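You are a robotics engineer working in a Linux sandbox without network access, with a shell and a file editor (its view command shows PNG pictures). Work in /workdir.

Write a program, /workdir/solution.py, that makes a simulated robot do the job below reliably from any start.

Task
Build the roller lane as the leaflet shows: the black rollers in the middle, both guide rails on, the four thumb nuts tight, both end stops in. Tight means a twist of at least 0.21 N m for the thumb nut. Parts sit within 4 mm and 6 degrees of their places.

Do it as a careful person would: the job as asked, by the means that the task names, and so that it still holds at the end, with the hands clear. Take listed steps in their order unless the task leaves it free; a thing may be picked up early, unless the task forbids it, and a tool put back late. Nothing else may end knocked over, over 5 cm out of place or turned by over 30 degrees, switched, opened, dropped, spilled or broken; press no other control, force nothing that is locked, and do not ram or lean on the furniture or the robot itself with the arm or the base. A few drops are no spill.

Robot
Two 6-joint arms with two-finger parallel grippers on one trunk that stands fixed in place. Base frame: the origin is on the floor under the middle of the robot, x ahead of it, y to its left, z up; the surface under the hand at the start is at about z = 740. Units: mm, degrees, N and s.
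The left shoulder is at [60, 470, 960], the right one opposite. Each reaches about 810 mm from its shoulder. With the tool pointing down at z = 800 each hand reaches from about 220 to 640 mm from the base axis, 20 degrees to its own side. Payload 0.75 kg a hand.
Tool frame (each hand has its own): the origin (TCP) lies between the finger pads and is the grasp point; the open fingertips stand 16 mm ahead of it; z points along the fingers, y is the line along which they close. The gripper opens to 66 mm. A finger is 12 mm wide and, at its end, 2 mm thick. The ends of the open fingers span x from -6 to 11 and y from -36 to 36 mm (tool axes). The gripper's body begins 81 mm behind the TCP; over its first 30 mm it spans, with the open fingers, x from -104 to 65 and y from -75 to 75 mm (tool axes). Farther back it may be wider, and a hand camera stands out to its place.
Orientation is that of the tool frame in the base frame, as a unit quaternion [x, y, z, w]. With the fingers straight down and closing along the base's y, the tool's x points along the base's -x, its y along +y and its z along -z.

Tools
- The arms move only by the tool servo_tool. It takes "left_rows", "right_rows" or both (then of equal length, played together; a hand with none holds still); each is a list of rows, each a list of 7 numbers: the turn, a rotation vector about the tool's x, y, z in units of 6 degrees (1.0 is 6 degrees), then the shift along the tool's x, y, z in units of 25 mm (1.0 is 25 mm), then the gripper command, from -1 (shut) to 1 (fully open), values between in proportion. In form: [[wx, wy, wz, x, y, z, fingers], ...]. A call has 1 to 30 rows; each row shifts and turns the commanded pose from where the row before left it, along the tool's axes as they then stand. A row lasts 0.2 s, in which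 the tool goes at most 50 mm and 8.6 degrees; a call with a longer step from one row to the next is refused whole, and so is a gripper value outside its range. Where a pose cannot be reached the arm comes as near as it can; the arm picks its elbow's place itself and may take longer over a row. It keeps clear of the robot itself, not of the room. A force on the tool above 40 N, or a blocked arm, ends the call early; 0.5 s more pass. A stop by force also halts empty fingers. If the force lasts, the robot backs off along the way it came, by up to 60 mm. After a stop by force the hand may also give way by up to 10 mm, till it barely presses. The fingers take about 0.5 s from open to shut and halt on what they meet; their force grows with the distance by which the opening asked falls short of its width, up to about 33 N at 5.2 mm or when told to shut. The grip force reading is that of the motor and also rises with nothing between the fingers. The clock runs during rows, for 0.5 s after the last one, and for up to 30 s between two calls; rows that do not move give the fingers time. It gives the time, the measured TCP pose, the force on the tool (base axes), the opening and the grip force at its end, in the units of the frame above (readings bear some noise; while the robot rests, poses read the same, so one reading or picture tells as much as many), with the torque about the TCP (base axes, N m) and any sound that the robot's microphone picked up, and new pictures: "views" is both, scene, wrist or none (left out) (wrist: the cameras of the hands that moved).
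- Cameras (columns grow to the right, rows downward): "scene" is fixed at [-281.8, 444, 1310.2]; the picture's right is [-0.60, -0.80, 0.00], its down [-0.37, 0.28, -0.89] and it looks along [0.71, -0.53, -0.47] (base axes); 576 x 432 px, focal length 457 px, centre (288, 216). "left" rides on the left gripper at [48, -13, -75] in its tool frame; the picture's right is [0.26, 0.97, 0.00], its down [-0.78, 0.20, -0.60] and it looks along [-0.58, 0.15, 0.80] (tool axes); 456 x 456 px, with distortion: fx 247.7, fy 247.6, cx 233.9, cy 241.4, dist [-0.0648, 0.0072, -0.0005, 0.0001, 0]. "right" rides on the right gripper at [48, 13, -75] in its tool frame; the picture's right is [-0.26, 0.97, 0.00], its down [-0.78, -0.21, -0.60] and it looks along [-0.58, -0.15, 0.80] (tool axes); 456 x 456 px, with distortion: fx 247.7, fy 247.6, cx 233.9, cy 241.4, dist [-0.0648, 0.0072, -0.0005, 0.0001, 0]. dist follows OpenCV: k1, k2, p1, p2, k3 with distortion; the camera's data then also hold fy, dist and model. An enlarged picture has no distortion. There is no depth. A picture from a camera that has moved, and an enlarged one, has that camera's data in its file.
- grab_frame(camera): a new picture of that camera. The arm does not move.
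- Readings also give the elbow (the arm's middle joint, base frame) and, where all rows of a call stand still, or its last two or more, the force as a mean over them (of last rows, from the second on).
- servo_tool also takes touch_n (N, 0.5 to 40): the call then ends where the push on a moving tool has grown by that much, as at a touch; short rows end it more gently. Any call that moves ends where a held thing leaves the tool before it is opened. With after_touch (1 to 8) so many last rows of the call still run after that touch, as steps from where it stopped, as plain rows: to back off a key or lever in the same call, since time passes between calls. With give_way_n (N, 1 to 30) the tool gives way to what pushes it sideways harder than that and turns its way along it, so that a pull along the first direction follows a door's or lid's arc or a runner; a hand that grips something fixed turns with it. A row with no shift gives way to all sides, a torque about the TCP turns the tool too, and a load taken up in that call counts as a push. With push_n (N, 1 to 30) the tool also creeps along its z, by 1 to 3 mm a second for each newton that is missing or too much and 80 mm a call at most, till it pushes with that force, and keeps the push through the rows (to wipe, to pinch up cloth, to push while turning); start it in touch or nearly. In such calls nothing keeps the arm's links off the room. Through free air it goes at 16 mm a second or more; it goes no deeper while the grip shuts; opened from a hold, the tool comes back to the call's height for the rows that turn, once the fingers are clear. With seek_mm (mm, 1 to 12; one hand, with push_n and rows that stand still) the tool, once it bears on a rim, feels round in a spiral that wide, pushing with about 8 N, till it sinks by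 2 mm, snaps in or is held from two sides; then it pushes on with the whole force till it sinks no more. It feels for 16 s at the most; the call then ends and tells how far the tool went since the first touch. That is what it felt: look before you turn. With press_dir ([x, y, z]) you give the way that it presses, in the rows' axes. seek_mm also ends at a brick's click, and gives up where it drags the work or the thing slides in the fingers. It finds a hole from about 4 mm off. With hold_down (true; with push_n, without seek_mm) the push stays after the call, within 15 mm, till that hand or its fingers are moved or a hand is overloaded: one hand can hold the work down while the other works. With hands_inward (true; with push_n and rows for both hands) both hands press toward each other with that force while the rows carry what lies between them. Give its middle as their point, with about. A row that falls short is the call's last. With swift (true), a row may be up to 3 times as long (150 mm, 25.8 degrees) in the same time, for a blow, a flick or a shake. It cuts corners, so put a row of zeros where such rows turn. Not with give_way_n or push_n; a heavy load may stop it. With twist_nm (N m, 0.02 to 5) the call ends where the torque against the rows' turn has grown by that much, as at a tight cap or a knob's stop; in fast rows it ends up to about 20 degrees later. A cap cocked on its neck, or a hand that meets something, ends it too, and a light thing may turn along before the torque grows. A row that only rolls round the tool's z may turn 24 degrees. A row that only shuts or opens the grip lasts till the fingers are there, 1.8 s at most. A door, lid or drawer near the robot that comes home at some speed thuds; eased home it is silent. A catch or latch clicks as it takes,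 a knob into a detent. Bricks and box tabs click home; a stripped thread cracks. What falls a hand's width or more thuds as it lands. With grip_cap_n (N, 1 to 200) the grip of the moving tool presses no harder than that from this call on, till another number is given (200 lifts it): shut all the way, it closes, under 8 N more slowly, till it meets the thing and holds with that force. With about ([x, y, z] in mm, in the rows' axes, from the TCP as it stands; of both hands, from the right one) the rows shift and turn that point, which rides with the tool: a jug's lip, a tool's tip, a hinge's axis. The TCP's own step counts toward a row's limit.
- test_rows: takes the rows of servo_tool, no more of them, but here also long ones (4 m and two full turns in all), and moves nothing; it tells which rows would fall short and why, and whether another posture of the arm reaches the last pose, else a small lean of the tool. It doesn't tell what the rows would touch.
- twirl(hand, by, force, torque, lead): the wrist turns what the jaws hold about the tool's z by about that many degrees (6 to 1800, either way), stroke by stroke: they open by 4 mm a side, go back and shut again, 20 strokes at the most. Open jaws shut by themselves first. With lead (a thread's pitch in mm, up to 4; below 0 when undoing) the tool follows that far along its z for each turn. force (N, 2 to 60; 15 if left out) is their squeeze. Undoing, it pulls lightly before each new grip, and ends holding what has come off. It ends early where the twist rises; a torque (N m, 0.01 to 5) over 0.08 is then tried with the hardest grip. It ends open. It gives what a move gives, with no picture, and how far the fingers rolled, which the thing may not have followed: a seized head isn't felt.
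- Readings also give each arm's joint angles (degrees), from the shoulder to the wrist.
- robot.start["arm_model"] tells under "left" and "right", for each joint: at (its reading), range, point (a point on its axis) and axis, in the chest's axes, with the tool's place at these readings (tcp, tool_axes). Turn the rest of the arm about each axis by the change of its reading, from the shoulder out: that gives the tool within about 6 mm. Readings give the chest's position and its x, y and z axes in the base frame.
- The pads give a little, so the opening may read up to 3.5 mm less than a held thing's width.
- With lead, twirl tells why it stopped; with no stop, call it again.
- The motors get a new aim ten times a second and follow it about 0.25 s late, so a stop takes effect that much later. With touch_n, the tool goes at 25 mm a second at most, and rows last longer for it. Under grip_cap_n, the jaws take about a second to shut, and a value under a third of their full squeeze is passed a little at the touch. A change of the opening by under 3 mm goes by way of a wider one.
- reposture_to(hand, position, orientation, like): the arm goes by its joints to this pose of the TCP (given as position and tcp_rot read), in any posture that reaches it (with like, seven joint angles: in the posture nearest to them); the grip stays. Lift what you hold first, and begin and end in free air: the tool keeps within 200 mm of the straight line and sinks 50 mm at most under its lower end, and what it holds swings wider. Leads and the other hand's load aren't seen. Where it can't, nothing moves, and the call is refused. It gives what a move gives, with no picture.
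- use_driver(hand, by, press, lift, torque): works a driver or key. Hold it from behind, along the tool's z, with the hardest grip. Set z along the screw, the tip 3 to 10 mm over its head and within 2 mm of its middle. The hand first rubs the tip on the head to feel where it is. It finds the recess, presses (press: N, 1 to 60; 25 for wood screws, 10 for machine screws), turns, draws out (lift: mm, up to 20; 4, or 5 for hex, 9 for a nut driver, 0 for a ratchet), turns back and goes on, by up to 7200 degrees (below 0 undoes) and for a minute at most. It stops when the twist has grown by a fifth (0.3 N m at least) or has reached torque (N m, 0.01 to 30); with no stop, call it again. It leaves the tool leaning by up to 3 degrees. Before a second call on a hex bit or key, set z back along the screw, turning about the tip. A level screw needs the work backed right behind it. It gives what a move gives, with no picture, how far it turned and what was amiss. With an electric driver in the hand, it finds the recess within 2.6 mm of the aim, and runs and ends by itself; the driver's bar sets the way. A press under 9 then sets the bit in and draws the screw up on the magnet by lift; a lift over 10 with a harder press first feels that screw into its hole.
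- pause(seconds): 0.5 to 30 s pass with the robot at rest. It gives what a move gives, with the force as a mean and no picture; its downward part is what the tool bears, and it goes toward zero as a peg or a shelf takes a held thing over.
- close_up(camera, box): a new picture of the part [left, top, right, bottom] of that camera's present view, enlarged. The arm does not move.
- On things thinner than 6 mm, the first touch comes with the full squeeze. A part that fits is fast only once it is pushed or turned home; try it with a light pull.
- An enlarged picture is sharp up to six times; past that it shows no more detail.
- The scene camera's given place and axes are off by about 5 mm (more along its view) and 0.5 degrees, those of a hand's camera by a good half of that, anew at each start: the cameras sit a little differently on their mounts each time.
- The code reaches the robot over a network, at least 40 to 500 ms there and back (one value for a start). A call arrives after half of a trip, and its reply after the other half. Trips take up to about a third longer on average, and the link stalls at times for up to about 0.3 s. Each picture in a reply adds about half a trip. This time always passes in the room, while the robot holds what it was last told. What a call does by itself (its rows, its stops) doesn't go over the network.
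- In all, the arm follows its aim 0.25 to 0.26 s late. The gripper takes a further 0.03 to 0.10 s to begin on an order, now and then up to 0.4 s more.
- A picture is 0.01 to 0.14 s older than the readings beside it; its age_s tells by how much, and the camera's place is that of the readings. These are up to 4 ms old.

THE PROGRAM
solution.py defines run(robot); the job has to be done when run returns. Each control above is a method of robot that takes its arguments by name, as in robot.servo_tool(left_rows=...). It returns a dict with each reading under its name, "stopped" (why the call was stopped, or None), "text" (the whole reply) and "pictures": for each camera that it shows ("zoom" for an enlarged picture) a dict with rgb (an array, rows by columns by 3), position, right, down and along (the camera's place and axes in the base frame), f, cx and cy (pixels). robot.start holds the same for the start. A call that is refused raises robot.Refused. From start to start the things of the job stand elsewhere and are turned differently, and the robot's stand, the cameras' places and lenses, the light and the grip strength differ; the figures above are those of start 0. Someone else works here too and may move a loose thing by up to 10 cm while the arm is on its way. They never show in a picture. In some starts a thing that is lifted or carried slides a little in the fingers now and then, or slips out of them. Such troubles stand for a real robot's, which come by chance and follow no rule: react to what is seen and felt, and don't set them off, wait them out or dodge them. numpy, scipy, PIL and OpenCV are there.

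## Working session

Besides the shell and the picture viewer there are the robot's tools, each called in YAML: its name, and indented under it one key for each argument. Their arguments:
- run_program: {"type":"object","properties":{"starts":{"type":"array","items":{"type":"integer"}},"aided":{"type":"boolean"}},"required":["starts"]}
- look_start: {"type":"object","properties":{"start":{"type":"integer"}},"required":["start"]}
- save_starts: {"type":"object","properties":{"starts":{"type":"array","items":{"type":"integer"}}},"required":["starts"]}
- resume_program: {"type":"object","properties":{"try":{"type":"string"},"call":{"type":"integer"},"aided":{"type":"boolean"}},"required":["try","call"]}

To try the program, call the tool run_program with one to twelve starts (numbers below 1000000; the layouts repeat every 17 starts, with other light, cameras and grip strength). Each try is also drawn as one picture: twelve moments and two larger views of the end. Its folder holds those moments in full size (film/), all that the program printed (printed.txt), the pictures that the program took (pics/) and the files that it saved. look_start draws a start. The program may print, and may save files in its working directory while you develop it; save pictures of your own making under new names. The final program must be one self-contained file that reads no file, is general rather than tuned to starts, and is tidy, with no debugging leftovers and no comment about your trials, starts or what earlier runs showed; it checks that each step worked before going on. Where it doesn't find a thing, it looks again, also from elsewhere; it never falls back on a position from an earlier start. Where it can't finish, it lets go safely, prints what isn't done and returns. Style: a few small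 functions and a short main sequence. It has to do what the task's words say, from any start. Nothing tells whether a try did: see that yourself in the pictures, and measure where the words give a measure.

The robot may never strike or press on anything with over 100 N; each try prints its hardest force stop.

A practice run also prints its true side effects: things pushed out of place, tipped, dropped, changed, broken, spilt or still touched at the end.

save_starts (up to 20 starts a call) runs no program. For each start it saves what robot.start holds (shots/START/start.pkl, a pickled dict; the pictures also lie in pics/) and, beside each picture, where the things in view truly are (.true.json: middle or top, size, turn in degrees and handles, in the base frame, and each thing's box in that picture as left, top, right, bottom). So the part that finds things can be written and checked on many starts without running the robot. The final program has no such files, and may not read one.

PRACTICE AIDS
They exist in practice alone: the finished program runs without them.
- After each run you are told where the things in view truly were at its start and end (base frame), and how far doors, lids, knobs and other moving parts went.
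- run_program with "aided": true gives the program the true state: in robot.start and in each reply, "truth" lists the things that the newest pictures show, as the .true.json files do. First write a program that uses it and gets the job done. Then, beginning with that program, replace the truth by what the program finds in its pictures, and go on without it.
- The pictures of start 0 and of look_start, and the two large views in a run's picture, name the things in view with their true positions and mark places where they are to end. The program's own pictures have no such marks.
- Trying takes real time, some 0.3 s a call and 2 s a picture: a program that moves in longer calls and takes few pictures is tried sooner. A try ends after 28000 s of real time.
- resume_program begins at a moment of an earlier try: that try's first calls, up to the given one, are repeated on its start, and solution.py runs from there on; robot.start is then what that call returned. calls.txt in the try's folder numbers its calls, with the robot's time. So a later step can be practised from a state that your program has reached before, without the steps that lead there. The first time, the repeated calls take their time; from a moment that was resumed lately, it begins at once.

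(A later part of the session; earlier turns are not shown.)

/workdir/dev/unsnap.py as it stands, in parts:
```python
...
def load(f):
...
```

View /workdir/runs/025_start110/film.png

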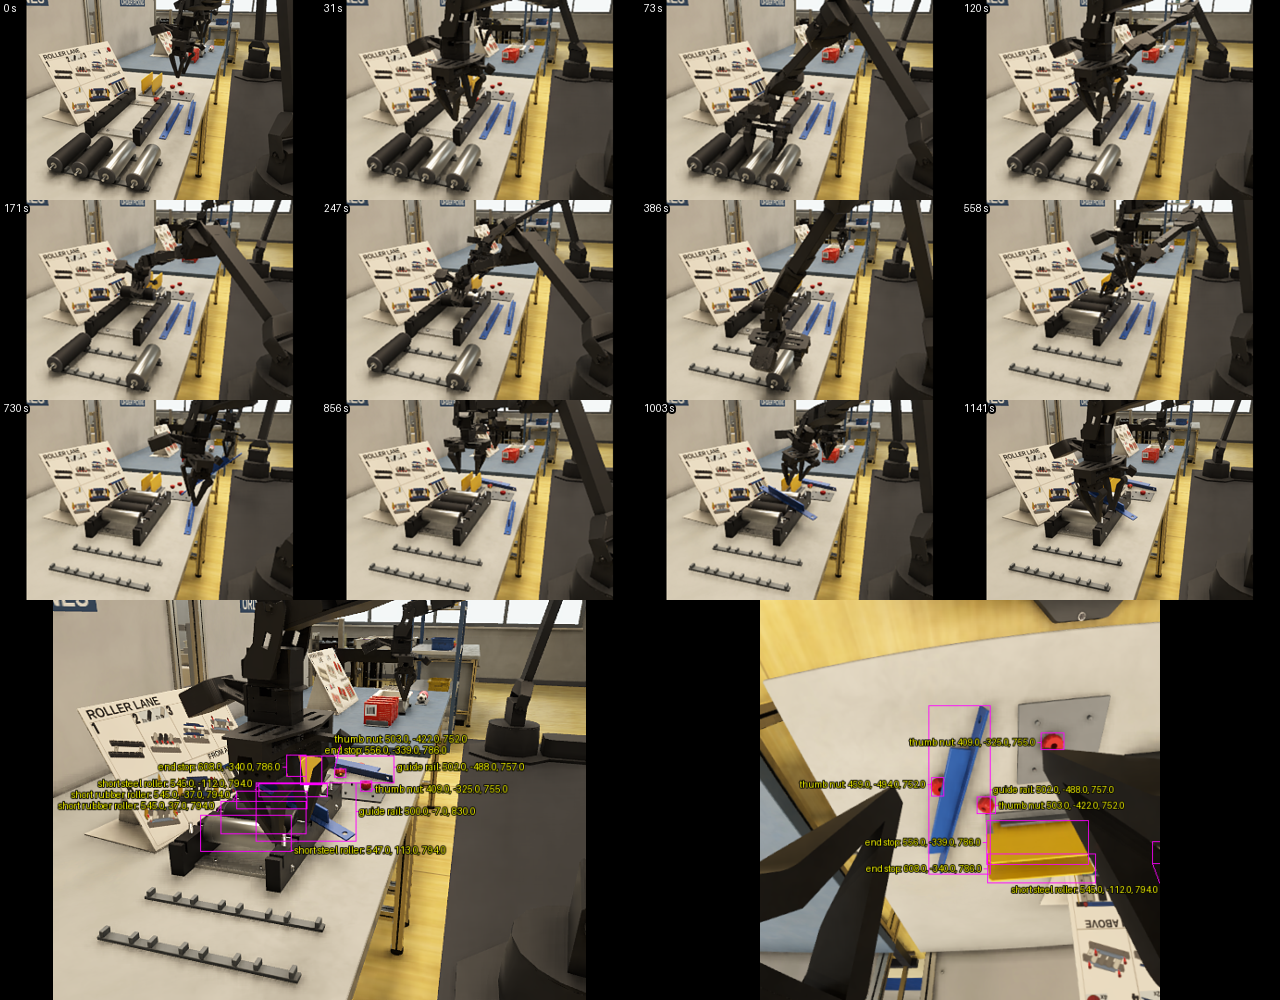

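```bash
cd /workdir && for s in 102 103 104 105 107 109 110 112 114 115 116 117; do echo "=== $s $(python3 -c "
import pickle;d=pickle.load(open('runs/025_start$s/start.pkl','rb'));print(d['chest position'])")"; grep -E "^MOVE .* rail |^gripped rail|^locate rail" runs/025_start$s/trace.txt | cut -c1-170 | head -12; done
```

```text
=== 102 [-0.0, 0.0, 960.1]
MOVE right rail [343.15  -6.71 740.31] -> far guide rail [90.  0. 60.] cost 1.75 grip -57.83 30.00 tilt 5.00 call 235
gripped rail [-1.56 -0.7  -0.27  0.65 -0.08 -0.19] 5.10
locate rail [-0.03 -0.95 -0.02  0.26  0.15 -0.27] [[0.97 95] [0.88 121] [0.93 148]]
locate rail [ 0.27 -0.37 -0.2  -0.68  0.12 -0.03] [[0.96 115] [0.94 86] [0.71 114]]
MOVE right rail [ 259.22 -151.01  740.75] -> near guide rail [-90.   0.  60.] cost 0.84 grip 2.50 0.00 tilt 0.00 call 278
gripped rail [ 0.35 -1.8  -1.47  0.3  -0.5  -0.04] 5.60
locate rail [-1.67 -0.41  2.26 -0.73 -0.78 -0.29] [[0.69 48] [0.93 115] [0.67 169]]
locate rail [ 0.57 -0.78  0.11 -0.07 -0.03  0.03] [[0.54 114] [0.85 123] [0.80 177]]
=== 103 [-0.0, 0.0, 960.0]
MOVE right rail [385.33 -42.95 740.75] -> far guide rail [90.  0. 60.] cost 14.47 grip -94.51 40.00 tilt 22.00 call 252
gripped rail [ 0.08 -1.16 -0.46  0.62  0.31  0.01] 5.50
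locate rail [ 0.73  0.45 -1.88  0.88  0.1   0.19] [[0.98 113] [0.80 89] [0.85 143]]
locate rail [ 0.44 -0.15 -0.63  0.21  0.06 -0.14] [[0.86 74] [0.86 87] [0.84 116]]
MOVE right rail [456.33 -76.37 739.43] -> near guide rail [-90.   0.  60.] cost 0.78 grip -0.17 15.00 tilt 0.00 call 296
gripped rail [ 0.79  0.46  0.11  0.2   0.09 -0.08] 5.60
locate rail [-0.79 -0.41  0.35  1.15 -0.53 -0.15] [[0.86 92] [0.76 192] [0.75 174]]
locate rail [ 0.09 -0.31  0.01 -0.31 -0.01 -0.04] [[0.45 73] [0.94 223] [0.81 187]]
=== 104 [-0.0, 0.1, 959.9]
MOVE right rail [ 403.19 -146.63  739.13] -> far guide rail [90.  0. 60.] cost 2.58 grip -59.51 40.00 tilt 5.00 call 236
gripped rail [0.33 0.09 0.04 0.3  0.19 0.12] 5.80
locate rail [-1.28 -0.33  0.35  0.34 -0.07 -0.12] [[1.00 105] [0.84 108] [0.87 151]]
locate rail [ 1.22  0.48 -0.3  -0.21  0.07 -0.  ] [[0.99 100] [0.99 92] [0.80 101]]
MOVE right rail [316.58 -84.93 740.84] -> near guide rail [-90.   0.  60.] cost 0.00 grip 2.50 0.00 tilt 0.00 call 281
gripped rail [-0.38  1.24  1.09  0.17 -0.1  -0.07] 5.80
locate rail [ 0.09 -0.59 -1.02 -0.11 -0.69 -0.34] [[0.79 92] [0.83 135] [0.81 137]]
locate rail [ 0.81 -0.51  0.06 -0.35  0.04 -0.3 ] [[0.44 54] [0.95 170] [0.93 165]]
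=== 105 [-0.0, -0.1, 959.8]
MOVE right rail [384.33 -11.53 742.02] -> far guide rail [90.  0. 60.] cost 10.90 grip -94.51 40.00 tilt 18.00 call 226
gripped rail [-0.12  0.38  0.24  0.05  0.26  0.03] 5.50
locate rail [-0.71  0.03  0.25  0.44  0.38  0.06] [[0.57 95] [0.10 162] [0.00 125]]
locate rail [ 0.    0.67 -0.13  0.02 -0.08  0.19] [[0.88 75] [0.68 131] [0.66 111]]
MOVE right rail [448.01 -41.96 739.56] -> near guide rail [-90.   0.  60.] cost 0.17 grip -0.17 15.00 tilt 0.00 call 268
gripped rail [-0.41 -0.06 -1.28  0.01  0.07 -0.35] 5.20
locate rail [-0.96 -0.75  0.06  1.08 -0.26 -0.24] [[0.90 86] [0.87 189] [0.94 112]]
locate rail [ 0.63 -0.81  0.05 -0.61  0.01  0.03] [[0.58 106] [0.87 222] [0.77 165]]
=== 107 [-0.0, -0.0, 960.0]
MOVE right rail [ 283.95 -135.53  741.28] -> far guide rail [90.  0. 60.] cost 0.76 grip 6.49 -25.00 tilt 5.00 call 233
MOVE right rail [ 283.82 -135.7   741.36] -> far guide rail [90.  0. 60.] cost 0.76 grip 6.49 -25.00 tilt 5.00 call 244
gripped rail [-0.65 -0.04  0.37  0.02  0.08 -0.02] 5.20
locate rail [ -0.88  -0.47 -10.28  -1.95   0.35  -0.15] [[0.79 81] [0.66 236] [0.81 144]]
locate rail [-0.04  0.56 -0.27 -0.1  -0.01  0.02] [[0.83 18] [0.96 165] [0.76 116]]
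MOVE right rail [ 358.95 -107.16  739.05] -> near guide rail [-90.   0.  60.] cost 0.11 grip 2.50 0.00 tilt 0.00 call 285
gripped rail [-0.15  0.38  0.01  0.14 -0.07 -0.19] 5.70
locate rail [ 0.78 -0.31  0.19  0.56 -0.16 -0.34] [[0.73 84] [0.90 196] [0.78 175]]
locate rail [ 0.54 -0.4  -0.01 -0.04 -0.01  0.29] [[0.55 111] [0.94 218] [0.85 181]]
=== 109 [-0.0, 0.0, 960.2]
MOVE right rail [341.69  13.11 739.53] -> far guide rail [90.  0. 60.] cost 2.63 grip -57.83 30.00 tilt 5.00 call 253
gripped rail [ 0.99  0.67  0.58  0.16  0.16 -0.04] 5.40
locate rail [-1.52  0.33 -0.8   0.37 -0.11 -0.26] [[0.98 96] [0.96 93] [0.97 151]]
locate rail [ 0.64  0.03 -0.22 -0.3   0.22 -0.02] [[0.93 108] [0.89 89] [0.89 116]]
MOVE left rail [286.64  56.91 739.64] -> near guide rail [-90.   0.  60.] cost 0.04 grip 4.52 -12.00 tilt 0.00 call 297
gripped rail [-0.05  0.36 -0.23 -0.34 -0.18 -0.05] 5.30
locate rail [-0.2  -0.12 -1.03  0.12  0.04  0.06] [[0.98 85] [0.97 117] [0.78 144]]
locate rail [ 1.12  1.25  0.15  0.34 -0.   -0.02] [[0.99 136] [0.89 141] [0.91 181]]
=== 110 [0.1, 0.2, 960.1]
MOVE right rail [395.04 -22.11 740.89] -> far guide rail [90.  0. 60.] cost 6.41 grip -95.76 48.00 tilt 9.00 call 385
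gripped rail [ 0.26  0.97 -0.19  0.02 -0.06 -0.06] 5.60
locate rail [-0.99 -0.13  0.22  0.43 -1.32  0.85] [[0.07 113] [0.01 179] [0.01 143]]
MOVE right rail [332.19 -79.57 739.69] -> far guide rail [90.  0. 60.] cost 7.16 grip -104.76 48.00 tilt 9.00 call 502
gripped rail [ 0.08 -1.18 -0.25  0.2   0.29 -0.28] 5.60
MOVE right rail [ 460.53 -467.1   741.15] -> table [-165.    0.    0.] cost 10.79 grip -27.50 0.00 tilt 0.00 call 592
=== 112 [-0.0, 0.2, 960.0]
MOVE left rail [328.47  49.28 741.01] -> far guide rail [90.  0. 60.] cost 4.09 grip -59.51 40.00 tilt 9.00 call 290
gripped rail [ 0.02 -0.46 -0.4  -0.23 -0.03  0.17] 5.50
locate rail [-1.11  0.59 -0.6   1.32 -0.38 -0.07] [[0.80 95] [0.83 136] [0.82 160]]
locate rail [ 0.02  0.84  0.02  0.37 -0.09 -0.11] [[0.85 96] [0.86 127] [0.87 119]]
MOVE left rail [402.76  91.31 739.37] -> near guide rail [-90.   0.  60.] cost 0.03 grip 2.50 0.00 tilt 0.00 call 331
gripped rail [ 0.67  0.01 -0.16 -0.23 -0.29 -0.06] 5.70
locate rail [-0.6  -0.23 -0.37 -0.6  -0.2  -0.02] [[0.94 49] [0.79 126] [0.87 144]]
locate rail [-0.32  0.84  0.3  -0.8   0.1  -0.2 ] [[0.86 130] [0.93 150] [0.93 159]]
=== 114 [-0.2, -0.1, 960.1]
MOVE left rail [298.33  48.26 739.99] -> far guide rail [90.  0. 60.] cost 1.15 grip -32.83 30.00 tilt 0.00 call 232
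gripped rail [-1.06  0.15 -1.03 -0.17  0.02  0.07] 5.60
locate rail [-0.67  0.55 -0.06  0.25  0.05  0.14] [[1.00 91] [0.92 153] [0.93 160]]
locate rail [ 1.24 -0.22 -0.37  0.48 -0.03 -0.18] [[0.97 68] [0.82 120] [0.93 136]]
MOVE left rail [236.61  15.89 740.44] -> near guide rail [-90.   0.  60.] cost 0.95 grip 2.50 0.00 tilt 0.00 call 278
gripped rail [-0.61  2.42 -1.12 -0.4  -0.25  0.12] 5.30
locate rail [ 0.13  0.48  0.91 -0.31 -0.37  0.38] [[0.91 79] [0.75 125] [0.86 137]]
locate rail [ 0.85  0.54 -0.69  0.09  0.   -0.08] [[0.44 90] [0.68 92] [0.91 127]]
=== 115 [0.2, -0.1, 960.0]
MOVE left rail [375.79  82.45 741.32] -> far guide rail [90.  0. 60.] cost 14.17 grip -94.51 40.00 tilt 22.00 call 310
gripped rail [-0.27  0.55 -0.24 -0.11 -0.18  0.18] 5.40
locate rail [ 0.66  0.37 -1.    0.29  0.17  0.14] [[0.82 99] [0.75 134] [0.88 155]]
locate rail [ 0.35 -0.29 -0.05 -0.07 -0.01  0.1 ] [[0.73 77] [0.82 109] [0.75 115]]
MOVE left rail [460.41  94.1  739.45] -> near guide rail [-90.   0.  60.] cost 2.10 grip 34.52 -12.00 tilt 0.00 call 352
gripped rail [-0.46 -0.3  -0.64  0.07 -0.3  -0.3 ] 5.50
locate rail [ 0.45  0.15  1.3   1.09 -0.28  0.39] [[0.57 84] [0.77 172] [0.91 127]]
locate rail [-0.92 -0.88  0.13 -0.53  0.01 -0.2 ] [[0.87 30] [0.90 188] [0.88 174]]
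=== 116 [0.1, 0.1, 960.1]
MOVE left rail [311.24 113.26 739.97] -> far guide rail [90.  0. 60.] cost 0.10 grip 4.52 -12.00 tilt 0.00 call 209
gripped rail [-0.36 -0.21  0.46 -0.07 -0.24  0.09] 5.70
locate rail [ 1.36  0.9  -0.62  2.2  -0.25  0.04] [[0.87 97] [0.71 168] [0.75 152]]
locate rail [-1.14 -1.12 -0.31 -0.01 -0.18  0.11] [[0.85 84] [0.76 116] [0.86 101]]
MOVE left rail [232.55  -5.6  739.67] -> near guide rail [-90.   0.  60.] cost 1.71 grip 2.50 0.00 tilt 0.00 call 254
MOVE left rail [233.03  -5.05 740.39] -> near guide rail [-90.   0.  60.] cost 1.58 grip 2.50 0.00 tilt 0.00 call 264
MOVE left rail [232.95  -4.74 740.73] -> near guide rail [-90.   0.  60.] cost 1.89 grip -27.50 0.00 tilt 0.00 call 270
gripped rail [-0.4   0.64 -0.69 -0.05 -0.13 -0.06] 5.80
locate rail [ 1.26  0.    1.04 -0.35 -0.3   0.07] [[0.67 88] [0.71 126] [0.96 90]]
locate rail [-0.78  1.22 -0.19  0.62 -0.02 -0.16] [[0.61 131] [0.80 147] [0.87 127]]
=== 117 [-0.1, 0.1, 960.2]
MOVE left rail [278.83  -7.5  739.86] -> far guide rail [90.  0. 60.] cost 1.05 grip -32.83 30.00 tilt 0.00 call 243
gripped rail [ 0.19  0.55 -0.17 -0.51 -0.09  0.11] 5.80
locate rail [-0.48  0.32  0.05  0.24 -0.25  0.02] [[0.97 67] [0.65 155] [0.60 159]]
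locate rail [-0.34  1.22 -0.42 -0.14 -0.1  -0.16] [[0.98 115] [0.75 137] [0.64 129]]
MOVE right rail [221.89  18.49 741.64] -> near guide rail [-90.   0.  60.] cost 1.43 grip 2.50 0.00 tilt 0.00 call 288
gripped rail [-1.19  0.02 -0.7  -0.01 -0.25 -0.03] 6.60
locate rail [ 1.67 -0.46  0.31 -0.76 -0.43 -0.19] [[0.75 92] [0.66 124] [0.81 83]]
MOVE right rail [355.91 -20.46 855.03] -> near guide rail [-90.   0.  60.] cost 0.00 grip 1.62 -0.29 tilt 0.00 call 328
locate rail [ 0.6  -0.23  1.19  0.01 -0.56  0.1 ] [[0.79 85] [0.66 122] [0.82 79]]
MOVE right rail [353.1  -19.61 855.68] -> near guide rail [-90.   0.  60.] cost 0.17 grip 1.17 -0.84 tilt 0.00 call 356
locate rail [ 1.39 -0.28  1.06 -0.09 -0.13 -0.06] [[0.73 84] [0.68 120] [0.76 89]]
MOVE right rail [354.69 -20.84 854.9 ] -> near guide rail [-90.   0.  60.] cost 0.53 grip -0.58 -1.02 tilt 0.00 call 385
```

```bash
cd /workdir && cat ov.py; cat dev/unsnap.py dev/t_loc.py dev/t_all.py dev/fake.py; ls runs/025_start110/ | grep snap | head -60 | tr '\n' ' '
```

```text
import sys,glob; from mont import mont
d=sys.argv[1]; mont('/tmp/m.png',[f for k in sys.argv[4:] for f in sorted(glob.glob(f'runs/{d}/ov_{int(k):04d}_*.jpg'))],int(sys.argv[2]),float(sys.argv[3]))
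import sys,pickle,os; os.environ['OMP_NUM_THREADS']='1'; sys.path.insert(0,'/workdir')
import numpy as np,cv2,lib as S
S.trace=S.show=S.snap=lambda *a,**k:None
class Stub:
    start=pickle.load(open('/workdir/shots/0/start.pkl','rb'))
def load(f):
    d=pickle.load(open(f,'rb')); st=d['state']; r=Stub(); r.start=dict(Stub.start,truth=d['start_truth']); cell=S.Cell(r); cell.last_truth=d['truth']
    cell.frame.local=st['frame']; cell.scene_camera.local,cell.scene_camera.cov=st['scene']
    par={'frame':cell.frame,'left':cell.left.tool,'right':cell.right.tool,None:None}
    for k,l,p,c in st['parts']: cell.parts.append(S.Body(S.SHAPES[k],l,par[p],c,k))
    for a in cell.arms:
        s=st['arms'][a.name]; a.tool.local,a.tool.cov,a.camera.local,a.opening,a.q,a.read=s['tool'],s['cov'],s['camera'],s['opening'],s['q'],s['read']
        a.slack.mean,a.slack.cov,a.slack.at=s['mean'],s['scov'],s['read']; a.held=None if s['held'] is None else cell.parts[s['held']]; a.target=a.aim=a.q; a.width=a.opening
        for side,fg in zip((-1,1),a.fingers): fg.local=S.pose([0,side*a.opening/2,0])
        a.limbs.solids=[S.Solid(*e,'hand',sharp=False) for e in S.limb_ends(a.shoulder,a.q)]
    cell.built={s:cell.parts[st['built'][s.name]] for s in S.SEATS if s.name in st['built']}
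    cams={'scene':cell.scene_camera,'left':cell.left.camera,'right':cell.right.camera}
    pics=[S.Picture(dict(p,rgb=cv2.imdecode(p['png'],1)),cams[p['who']]) for p in d['pics']]
    return cell,pics,(None if d['part'] is None else cell.parts[d['part']]),d
from unsnap import *
import time
ims=[]
for f in sys.argv[1:]:
    cell,pics,part,d=load('/workdir/runs/'+f); S.SHEET.clear(); b=part.pose; t=time.time()
    ok=S.locate(cell,pics,part,d['doubt']) if 'doubt' in d else S.confirm(cell,pics,[part])
    e=[S.Edges(p,[x for x in cell.bodies() if x is not p.camera.parent],[cell.frame,part]+cell.left.fingers+cell.right.fingers) for p in pics]
    for x in e: x.match(2.5)
    print(f,bool(ok),S.to_twist(S.inv(b)@part.pose),[np.round(S.agreement([x],part),2) for x in e],S.error_of(cell,part),'%.1fs'%(time.time()-t))
    ims+=[S.draw(x) for x in e]
S.sheet(ims,'/tmp/m.png',3)
from unsnap import *
import time,glob
kinds=sys.argv[1].split(',')
for f in sorted(sum((glob.glob('/workdir/runs/'+g) for g in sys.argv[2:]),[])):
    cell,pics,part,d=load(f)
    if part is None or part.kind not in kinds or ('parts' in d and len(pics)>1): continue
    S.SHEET.clear(); b=part.pose; t=time.time()
    ok=S.locate(cell,pics,part,d['doubt']) if 'doubt' in d else (S.confirm(cell,pics,[part]) and part in cell.parts)
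    e=[S.Edges(p,[x for x in cell.bodies() if x is not p.camera.parent],[part]) for p in pics]
    for x in e: x.match(2.5)
    er=S.error_of(cell,part)
    print(f[14:].replace('_start','s').replace('/snap','')[:-8],part.kind,'held' if part.parent in (cell.left.tool,cell.right.tool) else '    ',int(bool(ok)),S.to_twist(S.inv(b)@part.pose).round(1),'%.2f/%d'%S.agreement(e,part),er[1] if er else '','%.0fs'%(time.time()-t),flush=True)
# kinematic stand-in robot, for catching plain errors before a real run
import sys,pickle,json,numpy as np,importlib.util,os
os.environ['OMP_NUM_THREADS']='1'
spec=importlib.util.spec_from_file_location('sol','/workdir/solution.py'); S=importlib.util.module_from_spec(spec); spec.loader.exec_module(S)
S.lead=lambda *a:np.zeros(6); S.holds=lambda *a:True
def find_station(cell):
    truth=cell.robot.start['truth']; pose,turn,Z=S.pose,S.turn,S.Z
    r1=min((t for t in truth if 'roller' in t['name']),key=lambda t:t['centre'][0])['centre']
    cell.frame.local=pose([r1[0]+167,r1[1]-335,740.])
    for t in truth:
        c=np.array(t['centre']); R=turn(Z,t['yaw']); n=t['name']
        if 'roller' in n: k,T=('steel' if 'steel' in n else 'black'),pose(c,turn(Z,90))
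        elif 'rail' in n: k,T='rail',pose(c-[0,0,18],R)
        elif 'stop' in n: k,T='stop',pose(c-[0,0,41],turn(Z,90))
        elif 'nut' in n: k,T='nut',pose(c-[0,0,9],R)
        else: continue
        cell.add(k,T,None if k in ('nut','rail') else cell.frame)
    for a in cell.arms: S.park(a)
    for arm in cell.arms:
        S.look_at(arm, S.apply(cell.frame.pose, [[0, arm.side * 110, 60]]), 330,65); S.park(arm)
S.find_station=find_station; S.sort_rollers=lambda c:None
S.confirm=lambda *a:[]; S.locate=lambda *a:True; S.sight=lambda *a:None; S.show=lambda *a:None; S.agreement=lambda *a:(1,99); S.error_of=lambda *a:''
def stroke(w,h,l,width=0,halting=False):
    arm=w.arm; S.slide(arm,w.pose(max(h,0),w.first)); w.n=getattr(w,'n',0)+1; return [.1 if h>0 or width else .5]
S.Wrench.stroke=stroke
class Fake:
    class Refused(Exception): pass
    def __init__(s,n):
        s.start=pickle.load(open(f'/workdir/shots/{n}/start.pkl','rb')); T={}
        for c in ('scene','left','right'):
            for t in json.load(open(f'/workdir/shots/{n}/pics/000_{c}.true.json'))['things']: T[(t['name'],tuple(t['centre']))]=t
        s.start['truth']=list(T.values()); s.n=0
        s.T={h:S.pose(s.start[h+'_position'],S.Rotation.from_quat(s.start[h+'_tcp_rot']).as_matrix()) for h in('left','right')}; s.op={'left':66,'right':66}
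    def reply(s):
        r={'stopped':None,'text':''}; s.n+=1
        for h,sg in(('left',1),('right',-1)):
            q=S.joints(np.array([60,470.*sg,960]),s.T[h])*[-sg,1,1,-sg,1,-sg]; held=getattr(CELL[0],h).held if CELL else None
            r.update({h+'_position':s.T[h][:3,3].copy(),h+'_tcp_rot':S.Rotation.from_matrix(s.T[h][:3,:3]).as_quat(),h+'_joint angles':np.insert(q,2,0),h+'_opening':max(s.op[h],S.KINDS[held.kind].thickness if held else 0),h+'_wrist_force':[0,0,0],h+'_ft_torque':[0,0,0],h+'_finger_force':0})
        return r
    def servo_tool(s,**a):
        for h in('left','right'):
            R=a.get(h+'_rows',[]); assert len(R)<=30
            for r in R:
                assert np.linalg.norm(r[:3])*6<=8.6 and np.linalg.norm(r[3:6])*25<=50,r
                s.T[h]=s.T[h]@S.from_twist(np.r_[np.array(r[3:6])*25,np.array(r[:3])*6]); s.op[h]=33*(r[6]+1)
        return s.reply()
    def test_rows(s,**a): return {'stopped':None,'text':'every row is in reach'}
    def twirl(s,**a): return s.reply()
    reposture_to=twirl
    pause=twirl
    def grab_frame(s,camera,**a):
        d=dict(s.start['pictures'][camera]); return {'stopped':None,'text':'','pictures':{camera:d,'zoom':d}}
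    close_up=grab_frame
CELL=[]; init=S.Cell.__init__
def i2(s,r): CELL.clear(); init(s,r); CELL.append(s)
S.Cell.__init__=i2
if __name__=='__main__':
    for n in sys.argv[1:]:
        os.makedirs(f'/tmp/fake/{n}',exist_ok=True); os.chdir(f'/tmp/fake/{n}'); open('trace.txt','w')
        f=Fake(int(n)); print(n,end=' '); S.run(f); sys.stdout.flush()
snap_0028_confirm.pkl snap_0034_confirm.pkl snap_0039_confirm.pkl snap_0041_confirm.pkl snap_0055_locate.pkl snap_0060_locate.pkl snap_0076_locate.pkl snap_0094_locate.pkl snap_0101_confirm.pkl snap_0103_confirm.pkl snap_0115_locate.pkl snap_0155_locate.pkl snap_0165_locate.pkl snap_0186_locate.pkl snap_0192_confirm.pkl snap_0196_confirm.pkl snap_0209_locate.pkl snap_0228_locate.pkl snap_0236_confirm.pkl snap_0238_confirm.pkl snap_0252_locate.pkl snap_0271_locate.pkl snap_0279_confirm.pkl snap_0285_confirm.pkl snap_0291_confirm.pkl snap_0297_confirm.pkl snap_0303_confirm.pkl snap_0309_confirm.pkl snap_0314_confirm.pkl snap_0316_confirm.pkl snap_0328_locate.pkl snap_0346_locate.pkl snap_0355_confirm.pkl snap_0361_confirm.pkl snap_0367_confirm.pkl snap_0373_confirm.pkl snap_0379_confirm.pkl snap_0385_confirm.pkl snap_0390_confirm.pkl snap_0393_confirm.pkl snap_0406_locate.pkl snap_0412_confirm.pkl snap_0418_confirm.pkl snap_0424_confirm.pkl snap_0430_confirm.pkl snap_0436_confirm.pkl snap_0442_confirm.pkl snap_0448_confirm.pkl snap_0454_confirm.pkl snap_0460_confirm.pkl snap_0466_confirm.pkl snap_0472_confirm.pkl snap_0478_confirm.pkl snap_0490_confirm.pkl snap_0496_confirm.pkl snap_0502_confirm.pkl snap_0507_confirm.pkl snap_0509_confirm.pkl snap_0525_confirm.pkl snap_0531_confirm.pkl 
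```

```bash
cd /workdir && python3 ov.py 025_start110 3 1.0 115 406 && cp /tmp/m.png /tmp/m1.png; python3 - <<'E'
import pickle,numpy as np
np.set_printoptions(precision=2,suppress=True,linewidth=200)
L=pickle.load(open('/workdir/runs/025_start110/log.pkl','rb'))
for l in L:
    if 394<=l['n']<=410 or 478<=l['n']<=484 or 510<=l['n']<=519:
        r=l['right']; print(l['n'],l['tool'],'t %.0f'%l['t'],r['rows'],r['held'],'op',r['op'],r['pose'][:3,3],r['q'],r['F'],r['M'],l['stopped'])
E
```

```text
394 servo_tool t 638 5 None op 22.2 [ 395.69 -119.09  778.26] [  31.81   36.52  111.03   84.68   40.24 -137.15] [-6.6 -3.2  4.3] [0.07 0.05 0.09] None
395 servo_tool t 639 1 None op 22.2 [ 396.8  -118.24  774.23] [  31.82   37.32  110.62   85.32   40.23 -138.35] [-4.7 -1.8  3.3] [0.   0.01 0.04] None
396 servo_tool t 640 1 None op 22.2 [ 396.34 -117.08  775.  ] [  31.86   37.35  110.76   86.24   40.53 -138.57] [1.7 2.  2.3] [-0.17 -0.13 -0.04] None
397 servo_tool t 641 1 None op 22.2 [ 395.03 -118.32  774.1 ] [  31.74   37.4   110.86   85.76   40.77 -138.65] [-0.4  0.7  2.8] [-0.11 -0.1  -0.12] None
398 servo_tool t 642 2 None op 5.6 [ 394.93 -118.82  773.79] [  31.67   37.44  110.91   85.8    40.85 -138.87] [2.8 2.  2.7] [-0.07  0.08  0.02] None
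399 servo_tool t 644 7 rail op 5.6 [ 395.6  -119.62  808.08] [  31.65   31.9   111.65   79.73   41.01 -131.37] [ 5.8  4.  -8.1] [-0.27 -0.09 -0.19] None
401 servo_tool t 650 21 rail op 17.9 [632.86 -89.64 874.77] [ 23.32  64.14  31.54  43.79  65.23 -89.31] [-21.5  -8.1   0.3] [ 0.07 -0.01  0.37] None
403 servo_tool t 655 0 rail op 17.9 [633.56 -90.26 874.97] [ 23.25  64.09  31.61  43.8   65.11 -89.43] [-15.   -5.2   0.6] [0.   0.05 0.39] None
408 servo_tool t 668 0 None op 17.8 [634.15 -90.84 873.87] [ 23.19  64.46  31.04  43.68  65.38 -89.27] [-7.4 -3.  -0.2] [0.01 0.05 0.46] None
410 servo_tool t 673 21 None op 5.6 [ 338.14 -306.91  985.52] [ 32.53  -8.64 114.35  -4.35  71.16  29.46] [ 7.8  3.8 -0.9] [0.06 0.11 0.02] None
480 servo_tool t 833 0 None op 1.0 [ 479.52 -381.44  986.27] [14.01 11.54 89.49 -5.85 77.03 51.05] [-4.5 -0.4 -2.7] [-0.03  0.14  0.  ] None
482 servo_tool t 836 19 None op 0.0 [ 428.36 -375.66  992.6 ] [ 14.47   1.71 101.13  -1.4   74.14  -6.52] [-7.  -2.  -2.7] [ 0.12 -0.15  0.03] stopped in row 13 (right hand): the held thing left the tool; the commanded pose is now the measured one
483 reposture_to t 837 0 None op 0.0 [ 428.86 -375.66  992.5 ] [ 14.45   1.81 101.04  -1.4   74.15  -6.42] [-7.3 -1.2 -3.6] [ 0.1  -0.12  0.01] None
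484 reposture_to t 838 0 None op 0.0 [ 429.06 -375.57  992.6 ] [ 14.46   1.84 100.98  -1.4   74.18  -6.42] [4.  1.  1.7] [-0.07  0.19  0.  ] None
510 servo_tool t 897 5 None op 22.1 [ 341.98 -183.65  779.05] [  25.73   30.46  126.31   85.18   45.1  -150.89] [-5.1 -2.5  4.3] [0.15 0.06 0.14] None
511 servo_tool t 898 1 None op 22.1 [ 342.05 -184.22  774.09] [  25.68   31.35  126.17   85.82   44.99 -152.08] [-5.  -3.4  4.7] [0.13 0.09 0.12] None
512 servo_tool t 899 2 None op 5.6 [ 343.05 -184.14  774.09] [  25.65   31.38  126.07   85.9    44.92 -152.17] [-4.3 -1.9  2.8] [0.25 0.08 0.07] None
513 servo_tool t 901 7 rail op 5.6 [ 343.16 -183.39  808.48] [  25.83   24.85  127.04   80.69   45.14 -144.58] [ 6.1  3.7 -8.2] [-0.33 -0.18 -0.15] None
516 servo_tool t 906 24 rail op 0.1 [ 600.86 -103.49  875.95] [ 22.82  54.42  50.49  47.92  62.19 -95.47] [17.2  7.2 -2.2] [-0.04  0.09  0.13] stopped in row 22 (right hand): the held thing left the tool; the commanded pose is now the measured one
517 reposture_to t 907 0 rail op 0.1 [ 600.06 -103.8   876.94] [ 22.82  54.07  50.99  48.02  62.05 -95.55] [16.6  6.1 -3.1] [-0.06  0.12  0.14] None
518 reposture_to t 908 0 rail op 0.1 [ 600.26 -103.71  877.14] [ 22.83  54.04  51.01  48.02  61.96 -95.75] [ 0.4  0.1 -1.3] [-0.05 -0.06 -0.01] None
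```

View /tmp/m1.png

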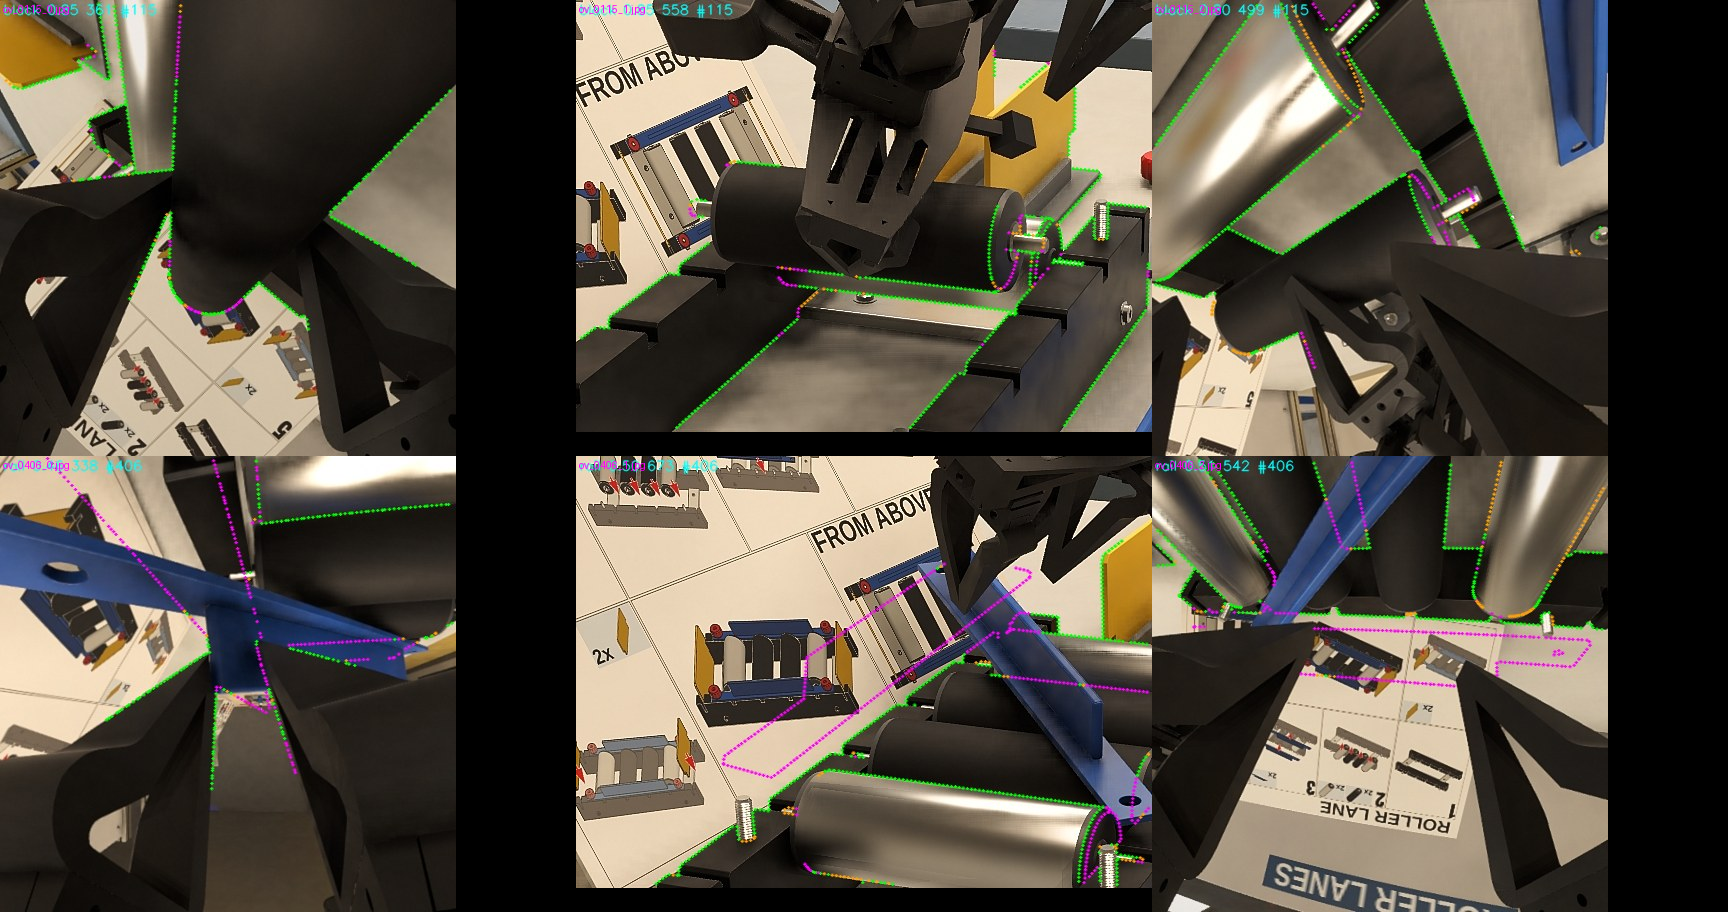

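```bash
cd /workdir && for s in 103 105 115 107; do echo == $s; sed -n '/^MOVE .* rail/,/^PLACED far guide/p' runs/025_start$s/trace.txt | grep -vE "   down" | head -20 | cut -c1-200; done; cat dev/resume.py dev/x_twist.py; grep -h "stroke\|halts" runs/025_start1{03,05,15,04}/trace.txt | grep halts | head -0
```

```text
== 103
MOVE right rail [385.33 -42.95 740.75] -> far guide rail [90.  0. 60.] cost 14.47 grip -94.51 40.00 tilt 22.00 call 252
travel left 18 0.00 [ 0.64 -0.   -0.   -0.14 -0.38  0.62]
travel right 25 0.00 [-0.26 -0.11 -0.3  -0.73  0.03  0.33]
sight rail [-0.42  0.34 -0.78  0.06  1.1  -0.21] [1.00 109] [err [-0.49  0.17 -0.04] true [-212.   10.   18.] -93.00 0]
sight rail [ 0.31  0.37 -0.28  0.02  0.11  0.1 ] [0.99 111] [err [-0.83  0.53 -0.32] true [-212.   10.   18.] -93.00 0]
gripped rail [ 0.08 -1.16 -0.46  0.62  0.31  0.01] 5.50
travel right 24 0.00 [-0.03  0.41 -0.88 -1.05  0.68  0.32]
travel left 24 0.00 [ 0.14 -0.55  0.74 -0.22 -0.51  0.11]
locate rail [ 0.73  0.45 -1.88  0.88  0.1   0.19] [[0.98 113] [0.80 89] [0.85 143]]
in hand [err [ 1.47  1.33 -0.18] true [ 84.  -2. 118.] -89.00 22]
locate rail [ 0.44 -0.15 -0.63  0.21  0.06 -0.14] [[0.86 74] [0.86 87] [0.84 116]]
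PLACED far guide rail [0.68 -1.48 0.22] [err [ 1.22  0.46 -0.63] true [89.  0. 78.] -90.00 0]
MOVE right rail [456.33 -76.37 739.43] -> near guide rail [-90.   0.  60.] cost 0.78 grip -0.17 15.00 tilt 0.00 call 296
travel left 24 0.00 [ 0.53  0.45  0.06  0.05 -0.66  0.68]
travel right 15 0.00 [-0.2  -0.13 -0.06 -0.07  0.1  -0.3 ]
sight rail [-0.18  0.69  0.75 -0.13  0.33 -0.01] [1.00 128] [err [0.13 1.03 0.18] true [-142.  -24.   18.] -87.00 0]
sight rail [-0.12  0.02 -0.36 -0.01 -0.1   0.07] [1.00 132] [err [ 0.12  0.88 -0.18] true [-142.  -24.   18.] -87.00 0]
gripped rail [ 0.79  0.46  0.11  0.2   0.09 -0.08] 5.60
travel right 23 0.00 [-0.11 -0.39  0.58 -0.31 -0.39 -0.39]
travel left 16 0.00 [ 0.06 -0.44  0.41  0.17  0.07  0.26]
== 105
MOVE right rail [384.33 -11.53 742.02] -> far guide rail [90.  0. 60.] cost 10.90 grip -94.51 40.00 tilt 18.00 call 226
travel left 18 0.00 [-0.08  0.05  0.11  0.02 -0.58 -0.21]
travel right 25 0.00 [-0.03  0.1  -0.61 -0.81  0.06  0.64]
sight rail [ 0.79 -0.35 -1.21  0.11 -1.01 -0.01] [1.00 108] [err [-0.15 -0.32  0.79] true [-220.   41.   18.] -88.00 0]
sight rail [-0.14 -0.07 -0.49  0.11 -0.13  0.01] [1.00 114] [err [-0.27 -0.14  0.3 ] true [-220.   41.   18.] -88.00 0]
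gripped rail [-0.12  0.38  0.24  0.05  0.26  0.03] 5.50
travel right 24 0.00 [ 0.19 -0.38  0.31 -0.41 -0.24  0.29]
travel left 24 0.00 [ 0.09 -0.09  0.35 -0.12 -0.2   0.  ]
locate rail [-0.71  0.03  0.25  0.44  0.38  0.06] [[0.57 95] [0.10 162] [0.00 125]]
  hunted [-3.52  0.04 -8.98  0.2   5.28  0.06] [[0.89 98] [0.57 169] [0.84 131]]
  hunted [-3.32 -0.22 -9.09 -1.3   5.27  0.03] [[0.89 96] [0.54 172] [0.74 129]]
  hunted [-5.32 -0.3  -9.36  1.62  5.61 -0.18] [[0.87 98] [0.54 167] [0.80 127]]
in hand [err [ 1.09 -0.51 -0.31] true [ 87.   0. 114.] -92.00 19]
locate rail [ 0.    0.67 -0.13  0.02 -0.08  0.19] [[0.88 75] [0.68 131] [0.66 111]]
PLACED far guide rail [1.18 -0.91 0.09] [err [ 0.34 -0.03 -0.13] true [89.  0. 78.] -90.00 0]
MOVE right rail [448.01 -41.96 739.56] -> near guide rail [-90.   0.  60.] cost 0.17 grip -0.17 15.00 tilt 0.00 call 268
travel left 24 0.00 [ 0.02 -0.    0.05  0.09 -0.28 -0.06]
travel right 17 0.00 [-0.04  0.15 -0.59  0.12  0.1  -0.04]
sight rail [ 0.53 -0.58  0.68  0.14 -0.34 -0.01] [1.00 128] [err [0.07 0.62 0.24] true [-157.   10.   18.] -90.00 0]
sight rail [ 0.11 -0.06 -0.11 -0.07  0.14  0.04] [1.00 131] [err [0.03 0.47 0.13] true [-157.   10.   18.] -90.00 0]
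== 115
MOVE left rail [375.79  82.45 741.32] -> far guide rail [90.  0. 60.] cost 14.17 grip -94.51 40.00 tilt 22.00 call 310
travel right 17 0.00 [-0.18  0.02 -0.14 -0.17 -0.02 -0.16]
travel left 16 0.00 [ 0.42  0.17 -0.44  0.15  0.21  0.31]
sight rail [-0.25 -0.34 -0.71 -0.14 -0.59  0.01] [0.94 111] [err [-0.57  0.31  0.62] true [-215.   40.   18.] -80.00 0]
sight rail [ 0.   -0.26 -0.6  -0.11 -0.26 -0.  ] [0.88 114] [err [-0.81  0.35  0.03] true [-215.   40.   18.] -80.00 0]
gripped rail [-0.27  0.55 -0.24 -0.11 -0.18  0.18] 5.40
travel left 26 0.00 [ 0.27  0.78 -1.21  0.56  0.76 -0.23]
travel right 23 0.00 [ 0.01  0.17 -0.25  0.28  0.32 -0.27]
locate rail [ 0.66  0.37 -1.    0.29  0.17  0.14] [[0.82 99] [0.75 134] [0.88 155]]
in hand [err [0.52 0.15 0.72] true [ 86.   2. 117.] -90.00 22]
locate rail [ 0.35 -0.29 -0.05 -0.07 -0.01  0.1 ] [[0.73 77] [0.82 109] [0.75 115]]
PLACED far guide rail [0.65 -1.02 0.07] [err [ 0.73 -0.35 -0.05] true [89.  0. 78.] -90.00 0]
MOVE left rail [460.41  94.1  739.45] -> near guide rail [-90.   0.  60.] cost 2.10 grip 34.52 -12.00 tilt 0.00 call 352
travel right 23 0.00 [ 0.19 -0.11 -0.07  0.   -0.17  0.14]
travel left 39 0.00 [ 0.28  0.17 -0.47 -0.23  0.1   0.37]
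sight rail [-0.5  -0.82  1.07 -0.11  0.26  0.19] [1.00 170] [err [ 0.46 -0.72  0.51] true [-132.   53.   18.] 89.00 0]
sight rail [-0.13 -0.02  0.05 -0.01 -0.09  0.03] [0.99 188] [err [ 0.45 -0.57  0.56] true [-132.   53.   18.] 89.00 0]
gripped rail [-0.46 -0.3  -0.64  0.07 -0.3  -0.3 ] 5.50
travel left 25 0.00 [ 0.36  0.27 -0.55 -0.12  0.19 -0.26]
travel right 21 0.00 [-0.02 -0.07  0.14 -0.15  0.15  0.35]
== 107
MOVE right rail [ 283.95 -135.53  741.28] -> far guide rail [90.  0. 60.] cost 0.76 grip 6.49 -25.00 tilt 5.00 call 233
travel left 15 0.00 [ 0.18  0.03 -0.32  0.03  0.59  0.51]
travel right 20 0.00 [-0.   -0.08  0.18  0.17 -0.21  0.38]
sight rail [-3.01  0.05 -0.03  0.08  1.3  -0.03] [1.00 199] [err [ 0.28 -1.43  1.18] true [-214.  -41.   18.] -86.00 0]
TROUBLE things are not where they were call 238
travel left 16 0.00 [ 0.09 -0.28  0.22 -0.2   0.42  0.21]
travel right 19 0.00 [ 0.04 -0.01 -0.18 -0.08  0.06  0.01]
   candidate rail 0 [ 283.86 -135.94  741.11] [1.00 94]
   candidate rail 1 [ 292.53 -136.13  751.86] [0.71 63]
   know rail [-139.54   -9.64   -0.3 ] [ 0.29  0.43 87.  ] [err [ 0.6   0.39 -0.3 ] true [-140.  -10.   18.] -93.00 0]
   know nut [-228.58 -248.81   -0.67] [  0.22  -0.11 -59.97] [err [ 0.39  0.17 -0.27] true [-229. -249.    9.] -108.00 0]
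   know nut [-140.56 -414.43   -0.42] [  0.55  -0.63 -60.08] [err [ 0.31  0.54 -0.02] true [-141. -415.    9.] 23.00 0]
   know nut [-113.84 -321.15    4.77] [ 0.01  0.03 -0.04] [err [ 1.16  0.85 -0.83] true [-115. -322.   15.] 160.00 0]
   know nut [-116.5  -222.58   -0.64] [ -0.04  -0.15 119.91] [err [ 0.48  0.4  -0.24] true [-117. -223.    9.] -118.00 0]
   know rail [-214.2   -39.64    1.36] [ 1.52 -0.27 93.8 ] [err [0.06 1.02 1.35] true [-214.  -41.   18.] -86.00 0]
MOVE right rail [ 283.82 -135.7   741.36] -> far guide rail [90.  0. 60.] cost 0.76 grip 6.49 -25.00 tilt 5.00 call 244
travel left 16 0.00 [-0.08 -0.21 -0.1   0.26  0.22 -0.33]
travel right 19 0.00 [-0.06 -0.22  0.29  0.12 -0.27 -0.13]
sight rail [-2.67 -0.02  0.02  0.05  1.19 -0.01] [1.00 197] [err [ 0.25 -1.28  1.32] true [-214.  -41.   18.] -86.00 0]
sight rail [ 0.04  0.29 -0.04 -0.09  0.01 -0.01] [0.99 204] [err [-0.07 -1.26  1.28] true [-214.  -41.   18.] -86.00 0]

def restore(robot,run,n,tag='locate'):
    """Cell as it was at a snapshot of an earlier try (for resume_program)."""
    d=pickle.load(open('/workdir/runs/%s/snap_%04d_%s.pkl'%(run,n,tag),'rb')); st=d['state']
    s=int(run.split('start')[1]); now=robot.start
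    first=pickle.load(open('/workdir/runs/%s/start.pkl'%run,'rb')); first['truth']=d['start_truth']
    class R:
        start=first; Refused=robot.Refused
        def __getattr__(self,k): return getattr(robot,k)
    cell=Cell(R()); cell.last_truth=d['truth']
    cell.frame.local=st['frame']; cell.scene_camera.local,cell.scene_camera.cov=st['scene']
    par={'frame':cell.frame,'left':cell.left.tool,'right':cell.right.tool,None:None}
    for k,l,p,c in st['parts']: cell.parts.append(Body(SHAPES[k],l,par[p],c,k))
    for a in cell.arms:
        s=st['arms'][a.name]; a.camera.local=s['camera']
        a.slack.mean,a.slack.cov,a.slack.at=s['mean'],s['scov'],s['read']; a.held=None if s['held'] is None else cell.parts[s['held']]
    cell.built={s:cell.parts[st['built'][s.name]] for s in SEATS if s.name in st['built']}
    cell.call('pause',seconds=.5)
    for a in cell.arms: a.width=0 if a.held else a.opening; a.anchor()
    return cell

def run(robot):
    t=robot.start.get('t')
    start=2 if abs(float(os.environ.get('X',0)))>=0 and os.path.exists('/tmp/which2') else 10
    cell=restore(robot,*{2:('023_start2',185),10:('023_start10',191)}[start])
    seat=NUT_SEATS[0]; home=cell.frame.pose@seat.local; arm=cell.right
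    ff=lambda:cell.last['right_finger_force']
    try:
      for lean,z in ((15,13),(15,9),(15,16),(0,12),(35,14.5),(48,15.4)):
        w=Wrench(arm,home,grip([0,0,z],lean))
        trace('LEAN',lean,z,w.first,w.length)
        if w.length<30: continue
        mid=w.first-w.length/2
        arm.width=40
        slide(arm,shifted(arm.goal,(w.pose(22,mid)[2,3]-arm.goal[2,3])*Z))
        travel(arm,w.pose(22,mid+15)); slide(arm,w.pose(0,mid+15)); arm.settle(w.pose(0,mid+15),1.0)
        for rep in range(2):
            arm.set_fingers(0); trace(' shut',arm.opening,ff(),arm.torque[2],arm.force)
            out=[]
            for a in (2,4,6,9,12,18,30):
                arm.play([arm.angles(w.pose(0,mid+15-a))]); out.append((a,round(arm.torque[2],2),round(to_twist(w.pose(0,mid+15-a)@inv(arm.pose))[5],1),ff()))
            trace('  ',out)
            for k in range(2):
                cell.call('pause',seconds=2); trace('   pause',arm.torque[2],ff(),arm.opening)
            arm.set_fingers(40); trace('   open',arm.torque[2])
            arm.play([arm.angles(w.pose(0,mid+15-a)) for a in (22,15,7,0)])
        if lean==0:
            for force,torque in ((15,.25),(60,.25),(60,.5)):
                r=cell.call('twirl',hand='right',by=90,force=force,torque=torque,lead=1.25); trace(r['text'])
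            arm.anchor()
        cell.picture(arm); trace([ (t['name'],t['centre'],t['yaw']) for t in cell.last['truth'] if 'nut' in t['name']])
    except Exception:
        import traceback; trace(traceback.format_exc())
    dump()
```

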